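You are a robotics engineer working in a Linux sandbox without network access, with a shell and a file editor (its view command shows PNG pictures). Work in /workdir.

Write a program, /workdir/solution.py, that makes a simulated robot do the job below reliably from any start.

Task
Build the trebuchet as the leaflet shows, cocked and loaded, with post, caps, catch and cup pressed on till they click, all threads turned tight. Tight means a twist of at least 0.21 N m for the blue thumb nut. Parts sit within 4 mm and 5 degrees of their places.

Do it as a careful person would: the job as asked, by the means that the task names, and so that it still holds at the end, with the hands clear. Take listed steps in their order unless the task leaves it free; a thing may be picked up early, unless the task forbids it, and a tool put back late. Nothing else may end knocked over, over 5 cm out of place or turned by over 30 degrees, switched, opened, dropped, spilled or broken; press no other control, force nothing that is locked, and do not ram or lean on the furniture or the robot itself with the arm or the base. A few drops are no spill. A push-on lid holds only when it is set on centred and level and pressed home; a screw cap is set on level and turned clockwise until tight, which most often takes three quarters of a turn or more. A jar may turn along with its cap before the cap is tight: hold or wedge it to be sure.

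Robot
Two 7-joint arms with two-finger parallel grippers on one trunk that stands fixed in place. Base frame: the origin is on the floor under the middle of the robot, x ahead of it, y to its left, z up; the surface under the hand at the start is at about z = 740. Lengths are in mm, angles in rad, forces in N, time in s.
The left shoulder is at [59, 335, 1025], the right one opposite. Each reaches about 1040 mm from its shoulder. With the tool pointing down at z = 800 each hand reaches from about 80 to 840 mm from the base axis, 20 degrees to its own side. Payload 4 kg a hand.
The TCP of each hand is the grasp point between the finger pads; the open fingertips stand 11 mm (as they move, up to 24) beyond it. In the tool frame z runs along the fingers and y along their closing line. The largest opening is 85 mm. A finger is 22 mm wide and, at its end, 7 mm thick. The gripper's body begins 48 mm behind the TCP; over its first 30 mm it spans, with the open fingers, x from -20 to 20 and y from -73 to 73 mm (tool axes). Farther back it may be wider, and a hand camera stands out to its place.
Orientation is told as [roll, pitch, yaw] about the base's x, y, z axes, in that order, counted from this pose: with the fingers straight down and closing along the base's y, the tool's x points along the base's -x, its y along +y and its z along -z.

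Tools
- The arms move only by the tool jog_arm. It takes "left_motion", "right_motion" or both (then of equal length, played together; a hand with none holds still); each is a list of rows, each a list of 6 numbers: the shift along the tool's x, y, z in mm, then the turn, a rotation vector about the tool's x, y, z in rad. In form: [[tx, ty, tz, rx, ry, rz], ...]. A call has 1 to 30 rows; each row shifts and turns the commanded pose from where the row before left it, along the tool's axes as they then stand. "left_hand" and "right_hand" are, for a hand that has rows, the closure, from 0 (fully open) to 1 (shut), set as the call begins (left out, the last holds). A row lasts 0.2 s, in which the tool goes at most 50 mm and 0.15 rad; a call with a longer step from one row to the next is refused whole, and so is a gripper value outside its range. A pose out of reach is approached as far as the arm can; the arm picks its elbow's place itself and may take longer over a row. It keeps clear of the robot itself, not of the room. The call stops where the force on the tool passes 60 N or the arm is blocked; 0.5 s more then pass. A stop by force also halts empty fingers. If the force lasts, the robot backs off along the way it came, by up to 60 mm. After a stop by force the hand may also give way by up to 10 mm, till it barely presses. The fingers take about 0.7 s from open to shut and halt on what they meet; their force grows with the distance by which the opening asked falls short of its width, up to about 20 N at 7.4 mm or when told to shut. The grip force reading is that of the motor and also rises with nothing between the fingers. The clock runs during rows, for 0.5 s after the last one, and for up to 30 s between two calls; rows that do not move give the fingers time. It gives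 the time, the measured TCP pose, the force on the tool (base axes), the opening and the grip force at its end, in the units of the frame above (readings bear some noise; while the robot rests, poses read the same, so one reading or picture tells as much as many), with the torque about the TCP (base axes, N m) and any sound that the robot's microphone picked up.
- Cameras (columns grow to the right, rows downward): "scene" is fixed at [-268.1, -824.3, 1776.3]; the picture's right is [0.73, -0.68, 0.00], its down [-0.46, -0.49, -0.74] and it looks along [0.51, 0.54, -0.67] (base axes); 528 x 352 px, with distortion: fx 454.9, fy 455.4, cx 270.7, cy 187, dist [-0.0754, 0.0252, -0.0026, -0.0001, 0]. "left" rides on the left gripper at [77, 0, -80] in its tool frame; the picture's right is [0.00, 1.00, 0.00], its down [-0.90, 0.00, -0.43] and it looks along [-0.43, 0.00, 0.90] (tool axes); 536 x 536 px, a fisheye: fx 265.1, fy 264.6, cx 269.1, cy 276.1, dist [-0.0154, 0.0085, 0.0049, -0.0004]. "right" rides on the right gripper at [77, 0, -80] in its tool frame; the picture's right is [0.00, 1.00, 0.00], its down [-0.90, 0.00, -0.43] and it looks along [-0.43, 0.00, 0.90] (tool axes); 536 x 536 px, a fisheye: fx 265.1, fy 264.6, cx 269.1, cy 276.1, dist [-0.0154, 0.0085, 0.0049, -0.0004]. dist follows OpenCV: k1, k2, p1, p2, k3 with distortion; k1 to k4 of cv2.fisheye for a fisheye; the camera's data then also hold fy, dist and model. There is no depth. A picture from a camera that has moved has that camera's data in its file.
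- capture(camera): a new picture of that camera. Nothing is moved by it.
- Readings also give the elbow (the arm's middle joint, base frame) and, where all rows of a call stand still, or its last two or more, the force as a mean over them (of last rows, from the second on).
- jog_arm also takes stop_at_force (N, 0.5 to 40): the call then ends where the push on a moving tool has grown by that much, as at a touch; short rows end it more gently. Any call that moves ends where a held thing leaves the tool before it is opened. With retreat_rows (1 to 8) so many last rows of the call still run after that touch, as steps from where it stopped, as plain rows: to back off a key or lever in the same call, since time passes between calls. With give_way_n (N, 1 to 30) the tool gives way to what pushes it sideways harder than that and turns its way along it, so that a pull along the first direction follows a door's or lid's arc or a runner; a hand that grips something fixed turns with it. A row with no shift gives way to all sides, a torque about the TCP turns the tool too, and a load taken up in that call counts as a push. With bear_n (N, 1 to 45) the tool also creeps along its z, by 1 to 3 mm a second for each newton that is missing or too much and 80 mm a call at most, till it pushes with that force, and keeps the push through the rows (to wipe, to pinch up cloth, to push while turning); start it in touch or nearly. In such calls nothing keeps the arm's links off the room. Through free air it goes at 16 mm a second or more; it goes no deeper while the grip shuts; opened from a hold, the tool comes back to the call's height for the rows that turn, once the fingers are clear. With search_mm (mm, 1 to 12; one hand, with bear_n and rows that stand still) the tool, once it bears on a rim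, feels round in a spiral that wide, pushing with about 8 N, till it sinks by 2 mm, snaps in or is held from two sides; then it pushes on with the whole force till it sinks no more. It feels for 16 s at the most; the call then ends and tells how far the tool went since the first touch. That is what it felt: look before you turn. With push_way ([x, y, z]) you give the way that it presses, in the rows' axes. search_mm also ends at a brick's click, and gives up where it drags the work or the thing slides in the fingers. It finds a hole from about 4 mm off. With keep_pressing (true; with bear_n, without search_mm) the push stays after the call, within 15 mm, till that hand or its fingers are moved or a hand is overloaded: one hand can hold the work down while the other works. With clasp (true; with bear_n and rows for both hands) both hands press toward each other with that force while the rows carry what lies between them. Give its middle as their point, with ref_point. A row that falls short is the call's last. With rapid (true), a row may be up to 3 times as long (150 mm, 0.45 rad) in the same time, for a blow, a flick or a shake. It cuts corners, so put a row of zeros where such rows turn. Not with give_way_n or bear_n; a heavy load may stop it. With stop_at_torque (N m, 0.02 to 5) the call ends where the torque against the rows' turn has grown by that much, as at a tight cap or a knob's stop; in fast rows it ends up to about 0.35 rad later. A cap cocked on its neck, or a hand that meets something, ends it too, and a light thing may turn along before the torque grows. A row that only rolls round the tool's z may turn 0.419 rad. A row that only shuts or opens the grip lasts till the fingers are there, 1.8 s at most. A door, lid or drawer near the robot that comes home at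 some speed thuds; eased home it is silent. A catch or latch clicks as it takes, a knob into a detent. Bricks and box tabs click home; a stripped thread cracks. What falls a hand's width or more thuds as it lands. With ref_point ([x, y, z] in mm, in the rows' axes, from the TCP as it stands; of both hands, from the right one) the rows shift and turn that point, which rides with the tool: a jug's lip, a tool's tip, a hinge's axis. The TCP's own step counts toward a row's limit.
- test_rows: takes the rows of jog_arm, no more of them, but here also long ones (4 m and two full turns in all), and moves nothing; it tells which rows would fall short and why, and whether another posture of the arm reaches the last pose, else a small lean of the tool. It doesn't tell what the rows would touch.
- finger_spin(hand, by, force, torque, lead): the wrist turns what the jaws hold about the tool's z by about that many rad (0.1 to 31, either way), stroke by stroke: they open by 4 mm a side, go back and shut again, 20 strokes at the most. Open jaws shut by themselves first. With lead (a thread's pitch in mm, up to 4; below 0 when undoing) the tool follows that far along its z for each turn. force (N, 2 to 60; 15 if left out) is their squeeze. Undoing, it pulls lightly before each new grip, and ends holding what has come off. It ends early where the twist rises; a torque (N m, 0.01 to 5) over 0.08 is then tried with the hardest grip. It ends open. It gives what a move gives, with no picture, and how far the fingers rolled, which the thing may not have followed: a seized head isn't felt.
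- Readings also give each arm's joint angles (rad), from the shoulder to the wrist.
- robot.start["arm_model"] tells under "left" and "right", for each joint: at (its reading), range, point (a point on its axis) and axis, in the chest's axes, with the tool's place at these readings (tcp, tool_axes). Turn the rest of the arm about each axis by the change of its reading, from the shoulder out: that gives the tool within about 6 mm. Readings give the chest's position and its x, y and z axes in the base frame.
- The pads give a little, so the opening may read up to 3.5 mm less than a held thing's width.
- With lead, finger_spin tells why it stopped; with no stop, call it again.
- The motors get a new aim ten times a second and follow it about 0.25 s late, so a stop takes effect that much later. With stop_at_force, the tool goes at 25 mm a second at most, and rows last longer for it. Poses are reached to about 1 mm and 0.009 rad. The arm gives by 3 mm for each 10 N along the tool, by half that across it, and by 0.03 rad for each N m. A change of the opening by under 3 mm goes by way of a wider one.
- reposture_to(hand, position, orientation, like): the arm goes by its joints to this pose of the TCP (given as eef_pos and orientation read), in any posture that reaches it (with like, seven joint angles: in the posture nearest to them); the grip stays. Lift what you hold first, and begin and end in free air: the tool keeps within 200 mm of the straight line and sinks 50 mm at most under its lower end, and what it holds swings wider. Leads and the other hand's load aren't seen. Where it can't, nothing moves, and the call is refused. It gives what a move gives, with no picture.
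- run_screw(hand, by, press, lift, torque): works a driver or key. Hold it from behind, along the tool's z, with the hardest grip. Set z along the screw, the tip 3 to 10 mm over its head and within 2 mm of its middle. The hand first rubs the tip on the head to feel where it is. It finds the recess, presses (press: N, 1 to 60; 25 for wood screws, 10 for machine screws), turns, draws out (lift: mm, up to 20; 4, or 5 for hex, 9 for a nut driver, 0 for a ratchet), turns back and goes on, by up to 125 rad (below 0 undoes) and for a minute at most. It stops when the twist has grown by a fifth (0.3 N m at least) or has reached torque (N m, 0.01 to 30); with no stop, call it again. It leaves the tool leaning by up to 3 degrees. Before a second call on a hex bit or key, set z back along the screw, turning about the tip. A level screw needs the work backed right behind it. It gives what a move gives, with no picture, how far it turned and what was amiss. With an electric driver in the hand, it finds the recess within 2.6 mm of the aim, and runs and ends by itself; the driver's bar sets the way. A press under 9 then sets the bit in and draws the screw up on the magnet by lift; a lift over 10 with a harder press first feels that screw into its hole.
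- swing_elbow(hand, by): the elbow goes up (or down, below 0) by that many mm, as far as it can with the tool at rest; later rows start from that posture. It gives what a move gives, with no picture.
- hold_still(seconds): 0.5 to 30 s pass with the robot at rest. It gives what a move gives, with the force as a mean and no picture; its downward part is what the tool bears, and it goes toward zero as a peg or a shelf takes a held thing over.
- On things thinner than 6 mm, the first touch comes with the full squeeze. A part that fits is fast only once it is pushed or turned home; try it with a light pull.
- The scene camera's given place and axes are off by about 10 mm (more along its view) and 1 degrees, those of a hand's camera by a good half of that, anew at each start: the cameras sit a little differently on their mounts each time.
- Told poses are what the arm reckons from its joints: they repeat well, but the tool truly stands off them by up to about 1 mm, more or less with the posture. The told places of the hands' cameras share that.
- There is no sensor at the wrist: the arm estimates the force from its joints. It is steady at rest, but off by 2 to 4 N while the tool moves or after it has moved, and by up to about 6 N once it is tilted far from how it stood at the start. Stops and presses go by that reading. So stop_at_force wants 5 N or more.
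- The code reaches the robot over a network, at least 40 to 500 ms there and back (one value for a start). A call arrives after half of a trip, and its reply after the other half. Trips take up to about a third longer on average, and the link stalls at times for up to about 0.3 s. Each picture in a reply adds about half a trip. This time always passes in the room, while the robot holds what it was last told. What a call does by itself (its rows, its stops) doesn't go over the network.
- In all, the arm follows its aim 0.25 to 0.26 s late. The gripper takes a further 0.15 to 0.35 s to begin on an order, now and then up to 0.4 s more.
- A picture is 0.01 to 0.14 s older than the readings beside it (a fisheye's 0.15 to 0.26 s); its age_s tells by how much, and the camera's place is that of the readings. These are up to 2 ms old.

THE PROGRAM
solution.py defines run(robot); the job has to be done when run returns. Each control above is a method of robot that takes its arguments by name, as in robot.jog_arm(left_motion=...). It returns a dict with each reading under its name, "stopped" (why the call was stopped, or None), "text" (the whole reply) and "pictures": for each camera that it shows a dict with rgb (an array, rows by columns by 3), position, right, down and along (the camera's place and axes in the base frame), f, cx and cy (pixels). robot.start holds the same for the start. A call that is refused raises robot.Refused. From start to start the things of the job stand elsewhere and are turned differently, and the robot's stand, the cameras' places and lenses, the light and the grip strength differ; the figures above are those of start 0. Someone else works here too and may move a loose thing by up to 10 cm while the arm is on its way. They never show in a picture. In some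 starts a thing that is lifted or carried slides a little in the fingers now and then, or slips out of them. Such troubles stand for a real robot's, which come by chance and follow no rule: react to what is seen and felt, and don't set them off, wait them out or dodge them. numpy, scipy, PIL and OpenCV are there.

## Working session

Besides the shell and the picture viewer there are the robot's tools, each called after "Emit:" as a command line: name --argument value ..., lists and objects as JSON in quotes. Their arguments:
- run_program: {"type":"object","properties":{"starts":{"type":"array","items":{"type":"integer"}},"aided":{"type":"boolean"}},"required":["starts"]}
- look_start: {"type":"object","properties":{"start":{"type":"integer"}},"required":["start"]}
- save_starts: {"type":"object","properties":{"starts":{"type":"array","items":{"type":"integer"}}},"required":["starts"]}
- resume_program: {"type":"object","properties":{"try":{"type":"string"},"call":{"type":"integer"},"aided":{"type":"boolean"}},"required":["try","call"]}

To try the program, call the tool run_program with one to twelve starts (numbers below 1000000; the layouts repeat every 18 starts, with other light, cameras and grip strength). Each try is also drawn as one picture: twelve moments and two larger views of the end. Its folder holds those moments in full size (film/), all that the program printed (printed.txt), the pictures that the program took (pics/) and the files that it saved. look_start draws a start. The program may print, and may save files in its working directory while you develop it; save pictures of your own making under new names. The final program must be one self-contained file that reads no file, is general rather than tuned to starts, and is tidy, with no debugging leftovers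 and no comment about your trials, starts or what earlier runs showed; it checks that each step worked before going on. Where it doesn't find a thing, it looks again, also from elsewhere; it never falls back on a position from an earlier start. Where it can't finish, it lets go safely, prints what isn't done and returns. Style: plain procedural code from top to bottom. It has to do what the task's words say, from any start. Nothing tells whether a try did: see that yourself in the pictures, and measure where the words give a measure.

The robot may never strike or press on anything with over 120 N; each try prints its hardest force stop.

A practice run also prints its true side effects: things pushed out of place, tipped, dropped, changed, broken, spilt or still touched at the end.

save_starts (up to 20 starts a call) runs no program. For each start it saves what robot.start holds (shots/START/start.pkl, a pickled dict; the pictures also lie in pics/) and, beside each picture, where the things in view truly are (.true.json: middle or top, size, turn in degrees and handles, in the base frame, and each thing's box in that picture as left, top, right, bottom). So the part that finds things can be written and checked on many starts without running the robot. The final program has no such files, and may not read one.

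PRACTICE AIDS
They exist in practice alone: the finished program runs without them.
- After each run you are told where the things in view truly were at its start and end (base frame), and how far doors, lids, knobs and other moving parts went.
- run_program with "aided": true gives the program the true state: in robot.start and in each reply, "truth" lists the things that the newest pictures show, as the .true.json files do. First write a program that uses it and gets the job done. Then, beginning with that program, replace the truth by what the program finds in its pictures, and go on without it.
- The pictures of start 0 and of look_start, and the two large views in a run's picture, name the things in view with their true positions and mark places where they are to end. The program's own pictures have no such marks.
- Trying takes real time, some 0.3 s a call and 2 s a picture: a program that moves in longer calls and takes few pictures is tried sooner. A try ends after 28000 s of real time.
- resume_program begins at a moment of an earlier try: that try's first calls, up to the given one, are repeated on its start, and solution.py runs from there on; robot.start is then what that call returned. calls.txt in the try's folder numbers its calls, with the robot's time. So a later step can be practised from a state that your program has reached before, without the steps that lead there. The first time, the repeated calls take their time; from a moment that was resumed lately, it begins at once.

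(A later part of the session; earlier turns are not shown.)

```bash
cd /workdir; cat dev/p3_vision.py dev/p4_find.py
```

```text
# ---------------------------------------------------------------- the hand
TABLE = 740.0
DOWN = np.diag([-1.0, 1.0, -1.0])
MOUNT = frame(ry(-np.radians(25.5)) @ rz(np.pi / 2), (77, 0, -80))


def tip_reach(opening):
    """How far the fingertips stand beyond the TCP."""
    return np.sqrt(57.5 ** 2 - (opening / 2 - 5.7) ** 2) - 33


def finger_solids(opening, grow=0.0):
    w, tip, solids = opening / 2, tip_reach(opening), []
    for s in (-1, 1):
        for half, y0, y1, z0, z1 in ((11, w, w + 7.5, tip - 37.5, tip), (8, w + 7, w + 14, tip - 40, tip - 6),
                                     (17, w + 1, w + 32, tip - 52, tip - 37), (17, 6 + w / 2, w + 42, -62, tip - 50),
                                     (17, 6, 67 + w / 4.7, -92, -58)):
            solids.append(box((-half - grow, s * (y0 - grow), z0), (half + grow, s * (y1 + grow), z1 + grow)))
    return solids + [slab(20 + grow, 43, -104, -48 + grow)]


# ---------------------------------------------------------------- pictures
def pixels(view, pts):
    """Where the fisheye picture shows points of the base frame."""
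    p = (pts - view['cam'][:3, 3]) @ view['cam'][:3, :3]
    r = np.hypot(p[..., 0], p[..., 1]) + 1e-9
    t = np.minimum(np.arctan2(r, p[..., 2]), 1.5)
    k, t2 = view['dist'], t * t
    s = t * (1 + t2 * (k[0] + t2 * (k[1] + t2 * (k[2] + t2 * k[3])))) / r
    return np.stack([view['f'] * s * p[..., 0] + view['cx'], view['fy'] * s * p[..., 1] + view['cy']], -1)


def rays(view, uv):
    """The directions, in the base frame, in which these places of the picture lie."""
    q = (uv - (view['cx'], view['cy'])) / (view['f'], view['fy'])
    t = np.linspace(0, 1.6, 200)
    t = np.interp(length(q), t * np.polyval(np.r_[view['dist'][3::-1], 1], t * t), t)[..., None]
    return np.concatenate([unit(q) * np.sin(t), np.cos(t)], -1) @ view['cam'][:3, :3].T


def in_picture(view, uv):
    return (np.abs(uv - 267.5).max(-1) < 262) & (length(uv - (view['cx'], view['cy'])) < 295)


def sample(image, uv, how=cv2.INTER_LINEAR):
    flat = uv.reshape(-1, 2).astype(np.float32)
    pad = np.zeros((512 - len(flat) % 512, 2), np.float32)
    got = cv2.remap(image, np.vstack([flat, pad]).reshape(-1, 512, 2), None, how)
    return got.reshape(-1, *image.shape[2:])[:len(flat)].reshape(uv.shape[:-1] + image.shape[2:])


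def hidden(pts, eye, solids, slack=0.3):
    """Which of the points a solid hides from the eye."""
    out = np.zeros(len(pts), bool)
    for S, half, is_round in solids:
        p, e = (pts - S[:3, 3]) @ S[:3, :3], (eye - S[:3, 3]) @ S[:3, :3]
        d, half = e - p + 1e-9, half - slack
        a, b = (-half - p) / d, (half - p) / d
        t0, t1 = np.maximum(np.minimum(a, b).max(1), 0), np.minimum(np.maximum(a, b).min(1), 1)
        hit = t0 < t1
        if is_round:
            t = np.clip(-(p[:, :2] * d[:, :2]).sum(1) / (d[:, :2] ** 2).sum(1), t0, t1)
            hit &= length(p[:, :2] + t[:, None] * d[:, :2]) < half[0]
        out |= hit
    return out


def in_the_way(solids, eye, point, radius):
    """Those solids that may hide something within the radius of the point."""
    way, far = unit(point - eye), length(point - eye)
    near = []
    for solid in solids:
        to = solid[0][:3, 3] - eye
        if length(to - way * np.clip(to @ way, 0, far)) < radius + length(solid[1]):
            near.append(solid)
    return near


def make_view(picture, tool, opening, mount):
    soft = cv2.GaussianBlur(picture['rgb'].astype(np.float32), (0, 0), 0.7)
    view = {key: picture[key] for key in ('f', 'fy', 'cx', 'cy', 'dist')}
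    view.update(tool=tool, cam=tool @ mount, soft=soft)
    view['fingers'] = placed(finger_solids(opening, 1.0), tool)
    view['gx'], view['gy'] = (cv2.Sobel(soft, cv2.CV_32F, dx, 1 - dx, ksize=1, scale=0.5) for dx in (1, 0))
    view['grain'] = max(0.5, float(np.median(length(view['gx'][100:350, 100:430]))))
    return view


# ---------------------------------------------------------------- fitting shapes to edges
def outline(form, eye):
    """Edge points of a shape and their directions, with rods and balls as the eye (in the shape's axes) sees them."""
    pts, tan = [form['pts']], [form['tan']]
    for a, b, r in form['rods']:
        a, b = np.array(a, float), np.array(b, float)
        if length(b - a) == 0:
            far, to = length(eye - a), unit(eye - a)
            u, w = unit(np.cross(to, [0.3, 0.5, 0.1])), np.arange(90)[:, None] * 2 * np.pi / 90
            out = np.cos(w) * u + np.sin(w) * np.cross(to, u)
            pts.append(a + to * r * r / far + out * r * np.sqrt(max(0, 1 - (r / far) ** 2)))
            tan.append(np.cross(to, out))
            continue
        axis, n = unit(b - a), max(2, int(length(b - a) / 1.5))
        to = (eye - a) - axis * ((eye - a) @ axis)
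        c = r / (length(to) + 1e-9)
        for side in (-1, 1) if c < 0.9 else ():
            out = unit(to) * c + side * np.sqrt(1 - c * c) * np.cross(axis, unit(to))
            pts.append(a + r * out + np.outer((np.arange(n) + 0.5) / n, b - a))
            tan.append(np.tile(axis, (n, 1)))
    return np.vstack(pts), np.vstack(tan)


def find_edges(view, uv, normal, reach):
    """For each point, how far along its normal the picture's edge lies, and how plain that edge is (0 to 1)."""
    s = np.arange(-np.ceil(reach * 2) - 1, np.ceil(reach * 2) + 2) * 0.5
    line = uv[:, None] + s[None, :, None] * normal[:, None]
    lines = line + np.array([-1, 0, 1])[:, None, None, None] * normal[:, None, ::-1] * (1, -1)
    gx, gy = (sample(view[key], lines, cv2.INTER_CUBIC).mean(0) for key in ('gx', 'gy'))
    g = gx * normal[:, None, :1] + gy * normal[:, None, 1:]
    g = np.maximum(g @ view['change'], 0) if 'change' in view else length(g)
    a, b, c = g[:, :-2], g[:, 1:-1], g[:, 2:]
    score = np.where((b >= a) & (b > c), b * np.exp(-(s[1:-1] / reach) ** 2), 0)
    rows, i = np.arange(len(uv)), score.argmax(1)
    a, b, c = a[rows, i], b[rows, i], c[rows, i]
    off = s[1 + i] + np.clip(0.25 * (a - c) / (a - 2 * b + c - 1e-9), -0.5, 0.5)
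    return off, np.clip((b / view['grain'] - 1.5) / 3, 0, 1) * (score[rows, i] > 0)


def measure(view, form, T, others, reach):
    """The visible edge points of a shape at T, the pixels they move by per mm, their misfit and its weight."""
    eye = view['cam'][:3, 3]
    pts, tan = outline(form, apply(inv(T), eye))
    pts, tan = apply(T, pts), tan @ T[:3, :3].T
    uv = pixels(view, pts)
    along = pixels(view, pts + 0.5 * tan) - uv
    ok = in_picture(view, uv) & (length(along) > 0.08)
    ok[ok] = ~hidden(pts[ok], eye, placed(form['solids'], T) + others)
    pts, uv, normal = pts[ok], uv[ok], unit(along[ok][:, ::-1] * (1, -1))
    slope = ((pixels(view, pts + 0.1 * np.eye(3)[:, None]) - uv) * normal).sum(2).T * 10
    return (pts, slope) + find_edges(view, uv, normal, reach)


def sharpness(view, form, T, others, way):
    """How well those edges of a shape at T lie on the picture's that would show a shift along the way."""
    others = in_the_way(others + view['fingers'], view['cam'][:3, 3], apply(T, form['middle']), form['radius'])
    _, slope, misfit, weight = measure(view, form, T, others, 2.5)
    telling = (slope @ way) ** 2
    return (telling * weight * np.exp(-(misfit / 1.5) ** 2)).sum() / (telling.sum() + 1e-9)


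def solve(J, misfit, weight, stiffness, drift, reach):
    """Robust least squares for the step that takes up the misfits, held by a prior from which it has drifted so far."""
    step = np.zeros(J.shape[1])
    for scale in (reach,) + (max(0.35, reach / 4),) * 4:
        w = weight / (1 + ((misfit - J @ step) / scale) ** 2) / max(0.5, reach / 3) ** 2
        step = np.linalg.solve(J.T @ (J * w[:, None]) + stiffness, J.T @ (w * misfit) - stiffness @ drift)
    return step


def fit(views, form, T, sigma, others, reaches=(6, 4, 2.5, 1.5, 1.5), axes=None):
    """The pose near T at which the shape's edges lie on the pictures' edges, and the share of them that do.

    sigma says how far it may well be off: three shifts and three turns, along and about the given axes."""
    axes = frame(p=apply(T, form['middle'])) if axes is None else axes
    R, body = axes[:3, :3], inv(axes) @ T
    stiffness, drift = np.diag(1 / np.array(sigma, float) ** 2), np.zeros(6)
    blockers = [in_the_way(others + v['fingers'], v['cam'][:3, 3], apply(T, form['middle']), form['radius'] + 10)
                for v in views]
    for reach in reaches:
        got = [measure(v, form, T, b, reach) for v, b in zip(views, blockers)]
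        pts, slope, misfit, weight = (np.concatenate(column) for column in zip(*got))
        if len(pts) < 12:
            return T, 0.0
        J = np.c_[slope @ R, np.cross(pts - apply(axes, drift[:3]), slope) @ R]
        step = solve(J, misfit, weight, stiffness, drift, reach)
        drift = drift + step
        T = axes @ frame(turn(drift[3:]), drift[:3]) @ body
    return T, float(np.mean(weight * (np.abs(misfit - J @ step) < 0.75)))


def calibrate(views, base):
    """From one camera's pictures of the base: the edges' support, how the camera truly sits, and where the base is.

    The first rounds go by the plate's rim alone, where wood turns to blue."""
    rim = shape([loop(oblong(169.7, 64.7), 15.3)], SHAPES['base']['solids'][:1], gap=4.0)
    sigma = np.array([20, 20, 0.01, 1e-5, 1e-5, 0.1] + [8] * 3 + [0.012] * 3)
    drift, start, mount = np.zeros(12), base, MOUNT
    for reach in (24, 16, 10, 6, 5, 4, 3, 2, 1.5, 1.5):
        rows = []
        for view in views:
            R, view = view['tool'][:3, :3], dict(view, cam=view['tool'] @ mount)
            if reach > 5:
                view['change'] = np.array([0.7, 0, -0.7])
            pts, slope, misfit, weight = measure(view, rim if reach > 5 else SHAPES['base'], base, view['fingers'], reach)
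            rows.append((np.c_[slope, np.cross(pts - base[:3, 3], slope), -slope @ R,
                               -np.cross(pts - view['cam'][:3, 3], slope) @ R], misfit, weight))
        J, misfit, weight = (np.concatenate(column) for column in zip(*rows))
        step = solve(J, misfit, weight, np.diag(1 / sigma ** 2), drift, reach)
        drift = drift + step
        base, mount = nudge(start, drift[:6]), nudge(MOUNT, drift[6:])
    return float(np.mean(weight * (np.abs(misfit - J @ step) < 0.75))), mount, base


# ---------------------------------------------------------------- finding things
# Samples of each colour as log(red / green), log(blue / green) and log(brightness), all relative to the table's.
COLOURS = dict(
    table=[(0, 0, 0.2), (0, 0.02, -0.25)],
    grey=[(0.16, -0.13, -0.25), (0.18, -0.15, 0.2), (0.19, -0.17, 0.65)],
    dark=[(-0.02, 0.05, -0.95), (0.13, -0.1, -0.9), (0.15, -0.12, -1.5)],
    sage=[(0.07, -0.17, -0.6), (0.11, -0.22, -0.2), (0.13, -0.21, 0.25)],
    cream=[(0.25, -0.32, -0.05), (0.22, -0.28, 0.5)],
    wood=[(0.36, -0.47, 0.3), (0.42, -0.52, -0.3), (0.5, -0.6, 0.1)],
    teal=[(-0.55, -0.23, -0.6), (-0.55, -0.23, 0), (-0.22, -0.2, 0.2)],
    purple=[(0.42, 0, 0.3), (0.55, 0.1, -0.5), (0.8, 0.25, -0.3)],
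    red=[(0.7, -0.18, 0.1), (1.2, -0.27, -0.4)],
    orange=[(0.75, -0.65, 0.2), (0.83, -1.0, -0.2)],
    yellow=[(0.3, -0.75, 0.4), (0.35, -1.2, 0)],
    blue=[(0.06, 0.12, 0.35), (-0.1, 0.2, 0.3), (-0.22, 0.32, -0.2), (-0.25, 0.4, -0.7)],
)
NAMES = list(COLOURS)


def tones(rgb, table):
    log = np.log((rgb + 6) / (table + 6)).astype(np.float32)
    return np.stack([log[..., 0] - log[..., 1], log[..., 2] - log[..., 1], log.mean(-1)], -1)


def classify(tone):
    """The number of the nearest colour."""
    scale = np.array([1, 1, 0.22], np.float32)
    samples = np.array([s for name in NAMES for s in COLOURS[name]], np.float32) * scale
    number = np.array([i for i, name in enumerate(NAMES) for _ in COLOURS[name]], np.uint8)
    return number[((samples ** 2).sum(1) - 2 * (tone * scale) @ samples.T).argmin(-1)]


def table_colour(views):
    """The table's colour in one camera's pictures: the bluest part of the work area and what is like it."""
    pts = grid(np.arange(300, 850, 10.0), np.arange(-500, 500, 10.0), [TABLE]).reshape(-1, 3)
    rgb = np.vstack([sample(v['soft'], uv[in_picture(v, uv)]) for v in views for uv in [pixels(v, pts)]])
    tone = tones(rgb, np.zeros(3))
    blueness = tone[:, 1] - 0.3 * np.abs(tone[:, 0] + tone[:, 1])
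    table = np.median(rgb[blueness > np.percentile(blueness, 85)], 0)
    for _ in range(2):
        table = np.median(rgb[classify(tones(rgb, table)) == 0], 0)
    return table


def labels(view):
    """The picture as colour numbers counted from 1, with 0 where the hand or the lens's rim hides the scene."""
    if 'labels' not in view:
        uv = grid(np.arange(134) * 4 + 1.5, np.arange(134) * 4 + 1.5)[..., ::-1].reshape(-1, 2)
        eye = view['cam'][:3, 3]
        blind = ~in_picture(view, uv) | hidden(eye + 400 * rays(view, uv), eye, view['fingers'], -2)
        clear = np.kron(~blind.reshape(134, 134), np.ones((4, 4), np.uint8))
        some, table = view['soft'][2::4, 2::4][clear[2::4, 2::4] > 0], view['table']
        blue = some[classify(tones(some, table)) == 0]
        if len(blue) > 600:
            table = np.median(blue, 0)
        view['labels'] = (classify(tones(view['soft'], table)) + 1) * clear
    return view['labels']


# For each kind: its colours, and the turns that take it from upright to the other ways in which it can lie.
ON_SIDE, ON_END = rx(np.pi / 2), ry(np.pi / 2)
LOOKS = dict(
    base=('wood', []), rack=('wood cream', []), rest=('wood cream', []), leaflet=('cream grey', []),
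    ring=('dark grey', []), ball=('orange', []),
    arm=('teal', [FLIP]), tower=('cream', [ON_SIDE]), post=('sage', [ON_END, ON_SIDE]), tie=('teal', [ON_END, ON_SIDE]),
    catch=('red', [ON_END, ON_SIDE, ry(2.13), rx(2.04)]), cap=('purple', [ON_END, ON_SIDE, FLIP]),
    block=('grey dark', [ON_SIDE]), disc=('grey cream', [ON_SIDE]), nut=('blue', [ON_SIDE]), cup=('yellow', [ON_SIDE, FLIP]))
PROPS = [(np.eye(3), z) for z in (12, 22)] + [(R(a), 0) for R in (rx, ry) for a in (-0.7, -0.3, 0.3, 0.7)]
LAYERS = np.array([3, 7, 12, 17, 23, 30, 38, 47, 60, 80, 100, 120, 140, 153])
CELL = 3.0
FLAT, LEANING = (5, 5, 0.02, 2e-4, 2e-4, 0.15), (3, 3, 0.3, 0.04, 0.04, 0.05)
FREE, SEATED = (5, 5, 2, 0.06, 0.06, 0.15), (1.5, 1.5, 0.05, 0.003, 0.003, 0.03)


def middle(thing):
    return apply(thing['T'], SHAPES[thing['kind']]['middle'])


def solids_of(things):
    return [solid for t in things for solid in placed(SHAPES[t['kind']]['solids'], t['T'])]


def others_than(job, thing):
    return [t for t in job['things'] if t is not thing and t['T'] is not None]


def ground(things, xy):
    """The height of what a loose thing would lie on at these places: the table, or the plate of the base or rack."""
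    z = np.full(xy.shape[:-1], TABLE)
    for t in things:
        if t['kind'] in ('base', 'rack'):
            S, half, _ = solids_of([t])[0]
            z[np.all(np.abs((xy - S[:2, 3]) @ S[:2, :2]) < half[:2], -1)] = S[2, 3] + half[2]
    return z


def lying(kind, R):
    """The pose of a thing so turned, with its lowest point at height 0 and its middle over the origin."""
    form = SHAPES[kind]
    return frame(R, np.r_[-(R @ form['middle'])[:2], -(form['skin'] @ R[2]).min() if kind != 'base' else 0])


def turn_between(kind, A, B):
    """The least angle between two poses of a thing, given its symmetries."""
    trace = np.einsum('ij,sji->s', A[:3, :3].T @ B[:3, :3], ALIKE[kind][:, :3, :3]).max()
    return np.arccos(np.clip((trace - 1) / 2, -1, 1))


def coloured(label, kind):
    return np.isin(label, [NAMES.index(name) + 1 for name in LOOKS[kind][0].split()])


def evidence(view, kind, things):
    """Two pictures: where the view shows the kind's colours, and where known things leave it clear at all."""
    seen = (labels(view) > 0).astype(np.uint8)
    for t in things:
        for solid in solids_of([t])[t['kind'] in ('base', 'rack'):]:
            pts = solid_points([solid], max(8, solid[1].max() / 4))
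            ahead = (pts - view['cam'][:3, 3]) @ view['cam'][:3, 2] > 20
            if ahead.any():
                cv2.fillConvexPoly(seen, cv2.convexHull(pixels(view, pts[ahead]).round().astype(np.int32)), 0)
    return np.dstack([coloured(labels(view), kind) * seen, seen]).astype(np.float32)


def share(views, proofs, pts, prior=0.2):
    """The share of the views, the nearer counting more, that show the wanted colour at each point."""
    total = np.zeros(pts.shape[:-1] + (2,)) + (0.05 * prior, 0.05)
    for view, proof in zip(views, proofs):
        total += sample(proof, pixels(view, pts)) * (9e4 / ((pts - view['cam'][:3, 3]) ** 2).sum(-1))[..., None]
    return total[..., 0] / total[..., 1]


def template(kind, T):
    """Points of the search layers in a thing at T and just round it, as (x, y, layer), and the weight of each."""
    form, rng = SHAPES[kind], np.random.default_rng(0)
    skin = apply(T, form['skin'])
    gap = max(1.5, form['radius'] / 45)
    layers = np.flatnonzero((LAYERS < min(skin[:, 2].max(), form['top'])) & (LAYERS > skin[:, 2].min()))
    cells = grid(*[np.arange(skin[:, i].min() - 12, skin[:, i].max() + 12, gap) for i in (0, 1)], layers).reshape(-1, 3)
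    depth = depth_in(np.c_[cells[:, :2], LAYERS[cells[:, 2].astype(int)]], placed(form['solids'], T))
    inside = rng.permutation(cells[depth > 1.2])[:90]
    around = rng.permutation(cells[(depth < -3) & (depth > -7 - gap)])[:70]
    return np.vstack([inside, around]), np.r_[np.ones(len(inside)) / len(inside), -0.6 * np.ones(len(around)) / len(around)]


def guesses(kind, views, proofs, things, rests, centre, reach):
    """Poses round the centre at which the kind's colours fill its shape and end there, the likeliest first."""
    radius = SHAPES[kind]['radius']
    cell = CELL if radius < 100 else 1.5 * CELL
    rim = int((radius + 20) / cell)
    half = (np.array(reach) / cell).astype(int)
    xy = centre[:2] + cell * grid(*[np.arange(-n - rim, n + rim + 1) for n in half])
    floor, shares, found = ground(things, xy), {}, []
    for rest in rests:
        cells, weights = template(kind, rest)
        for k in set(cells[:, 2].astype(int)) - set(shares):
            shares[k] = share(views, proofs, np.dstack([xy, floor + LAYERS[k]])).astype(np.float32)
        tried = []
        for yaw in np.linspace(0, 2 * np.pi, 24 * int(np.ceil(radius / 40)), endpoint=False):
            T = frame(rz(yaw)) @ rest
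            if any(turn_between(kind, T, U) < 0.01 for U in tried):
                continue
            tried.append(T)
            score = np.zeros(2 * half + 1, np.float32)
            for (i, j), k, w in zip((cells[:, :2] @ rz(yaw)[:2, :2].T / cell + rim).round().astype(int), cells[:, 2], weights):
                score += np.float32(w) * shares[int(k)][i:i + score.shape[0], j:j + score.shape[1]]
            for _ in range(4):
                i, j = np.unravel_index(score.argmax(), score.shape)
                found.append((score[i, j], shift(*xy[i + rim, j + rim], floor[i + rim, j + rim]) @ T))
                score[max(0, i - 6):i + 7, max(0, j - 6):j + 7] = -1
    found.sort(key=lambda f: -f[0])
    kept, centre = [], SHAPES[kind]['middle']
    for score, T in found:
        if score > max(0.12, 0.45 * found[0][0]) and len(kept) < 10 and not any(
                length(apply(T, centre) - apply(U, centre)) < 0.4 * radius and turn_between(kind, T, U) < 0.6 for U in kept):
            kept.append(T)
    return kept


def best_views(views, kind, T, blockers, count):
    """The views that show the most of a thing at T, the largest."""
    pts = apply(T, SHAPES[kind]['core'][:30])

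    def worth(view):
        eye = view['cam'][:3, 3]
        near = in_the_way(blockers + view['fingers'], eye, pts.mean(0), SHAPES[kind]['radius'])
        return np.mean(in_picture(view, pixels(view, pts)) & ~hidden(pts, eye, near)) / length(pts.mean(0) - eye)

    ranked = sorted([(worth(view), i) for i, view in enumerate(views)], reverse=True)
    return [views[i] for w, i in ranked[:count] if w > 0.4 * ranked[0][0]]


def likeness(views, kind, T, blockers, support):
    """The edges' support times the share of the thing that has its colours.

    Plain edges make up for glare. A thing that would be nearly all hidden counts for little."""
    pts, right, seen = apply(T, SHAPES[kind]['core']), 0, 1
    for view in views:
        eye, label = view['cam'][:3, 3], sample(labels(view), pixels(view, pts), cv2.INTER_NEAREST)
        label = label[(label > 0) & ~hidden(pts, eye, in_the_way(blockers, eye, pts.mean(0), SHAPES[kind]['radius']))]
        right, seen = right + coloured(label, kind).sum(), seen + len(label)
    return support * np.clip(2 * support - 0.9, right / (seen + 2), 1) * min(1, 4 * seen / len(pts))


def merit(found):
    return found[1]


def judge(job, thing, views, seeds, sigma):
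    """Fits a thing from each of the seeds. Gives the best pose, or None, and how well that fits (0 to 1)."""
    kind, blockers = thing['kind'], solids_of(others_than(job, thing))
    form, taken = SHAPES[kind], solids_of([t for t in others_than(job, thing) if t['kind'] == kind])
    taken += [box((0, -210, -120), (330, 210, 0), t['T'] @ SLOPE) for t in others_than(job, thing) if t['kind'] == 'leaflet']

    def attempt(T):
        use = best_views(views, kind, T, blockers, 5)
        if not use:
            return None, 0.0
        T, support = fit(use, form, T, sigma, blockers)
        core = apply(T, form['core'])
        if np.mean(depth_in(core, taken) > 0) > 0.15 or kind in PINCHES and core[:, 2].min() < TABLE - 2.5:
            return None, 0.0
        return T, likeness(use, kind, T, blockers, support)

    ranked = sorted([attempt(T) for T in seeds] + [(None, 0.0)], key=merit, reverse=True)
    best, wide = ranked[0], np.abs(form['skin'][:, :2]).max()
    for T, quality in ranked[:2]:
        for _ in range(2 * (0.1 < quality < 0.55 and quality > 0.6 * best[1])):
            axes = frame(p=apply(T, form['middle']))
            near = [axes @ frame(rz(s * 6 / wide)) @ inv(axes) @ T for s in (-1, 1) if len(ALIKE[kind]) < 20]
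            near += [T @ shift(s * by) for s in (-1, 1) for by in (5, 13, 21) if by < max(6, wide / 4)]
            U, better = max(map(attempt, near), key=merit)
            if better < quality + 0.02:
                break
            T, quality = U, better
        best = max(best, (T, quality), key=merit)
    return best


def find(job, thing, views, centre, reach, tumbled=False, props=((np.eye(3), 0),)):
    """Seeks a thing by its colours within reach of the centre, as judge does from seeds.

    The props are slants and heights by which something under it may have raised it."""
    kind, things = thing['kind'], others_than(job, thing)
    rests = [shift(z=z) @ lying(kind, slant @ R) for R in [np.eye(3)] + LOOKS[kind][1] * tumbled for slant, z in props]
    if kind == 'arm':
        rests = [shift(z=12.5) @ lying(kind, np.eye(3))] + rests * tumbled
    seeds = guesses(kind, views, [evidence(view, kind, things) for view in views], things, rests, centre, reach)
    if kind == 'leaflet':
        seeds = [T for T in seeds if T[0, 0] > 0.7]
    level, quality = judge(job, thing, views, seeds, FLAT)
    if len(views) > 1 and (tumbled or kind == 'arm'):
        T, better = judge(job, thing, views, seeds, FREE)
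        if better > quality + 0.06:
            return T, better
    return level, quality


def roll_of_cap(view, T, blockers):
    """A cap has the same outline on each of its four long faces. Gives the pose in which its closed walls look plain."""
    eye, rolls = view['cam'][:3, 3], [T @ shift(z=7.4) @ frame(rx(k * np.pi / 2)) for k in range(4)]
    facing = max(rolls, key=lambda C: C[:3, 2] @ (eye - C[:3, 3]))
    face = apply(facing, grid(np.arange(-14.5, 15), np.arange(-5, 5.5), [7.3])[:, :, 0])
    tone = np.log(sample(view['soft'], pixels(view, face)) + 10)
    busy = np.clip(np.hypot(*map(length, np.gradient(tone, axis=(0, 1)))) / 0.09 - 0.55, 0, 1).ravel()
    seen = ~hidden(face.reshape(-1, 3), eye, blockers + view['fingers'])

    def score(U):
        x, _, z = apply(inv(U), face.reshape(-1, 3)).T
        wall = (z > 1) & ((np.abs(x) > 8) | (z > 12))
        return 0.5 * fit([view], SHAPES['cap'], U, FLAT, blockers)[1] - np.mean(np.where(wall, busy, 0.25) * seen)

    poses = [C @ shift(z=-7.4) for C in rolls]
    return poses[np.argmax([score(U) + 0.03 * (k == 0) for k, U in enumerate(poses)])]
```

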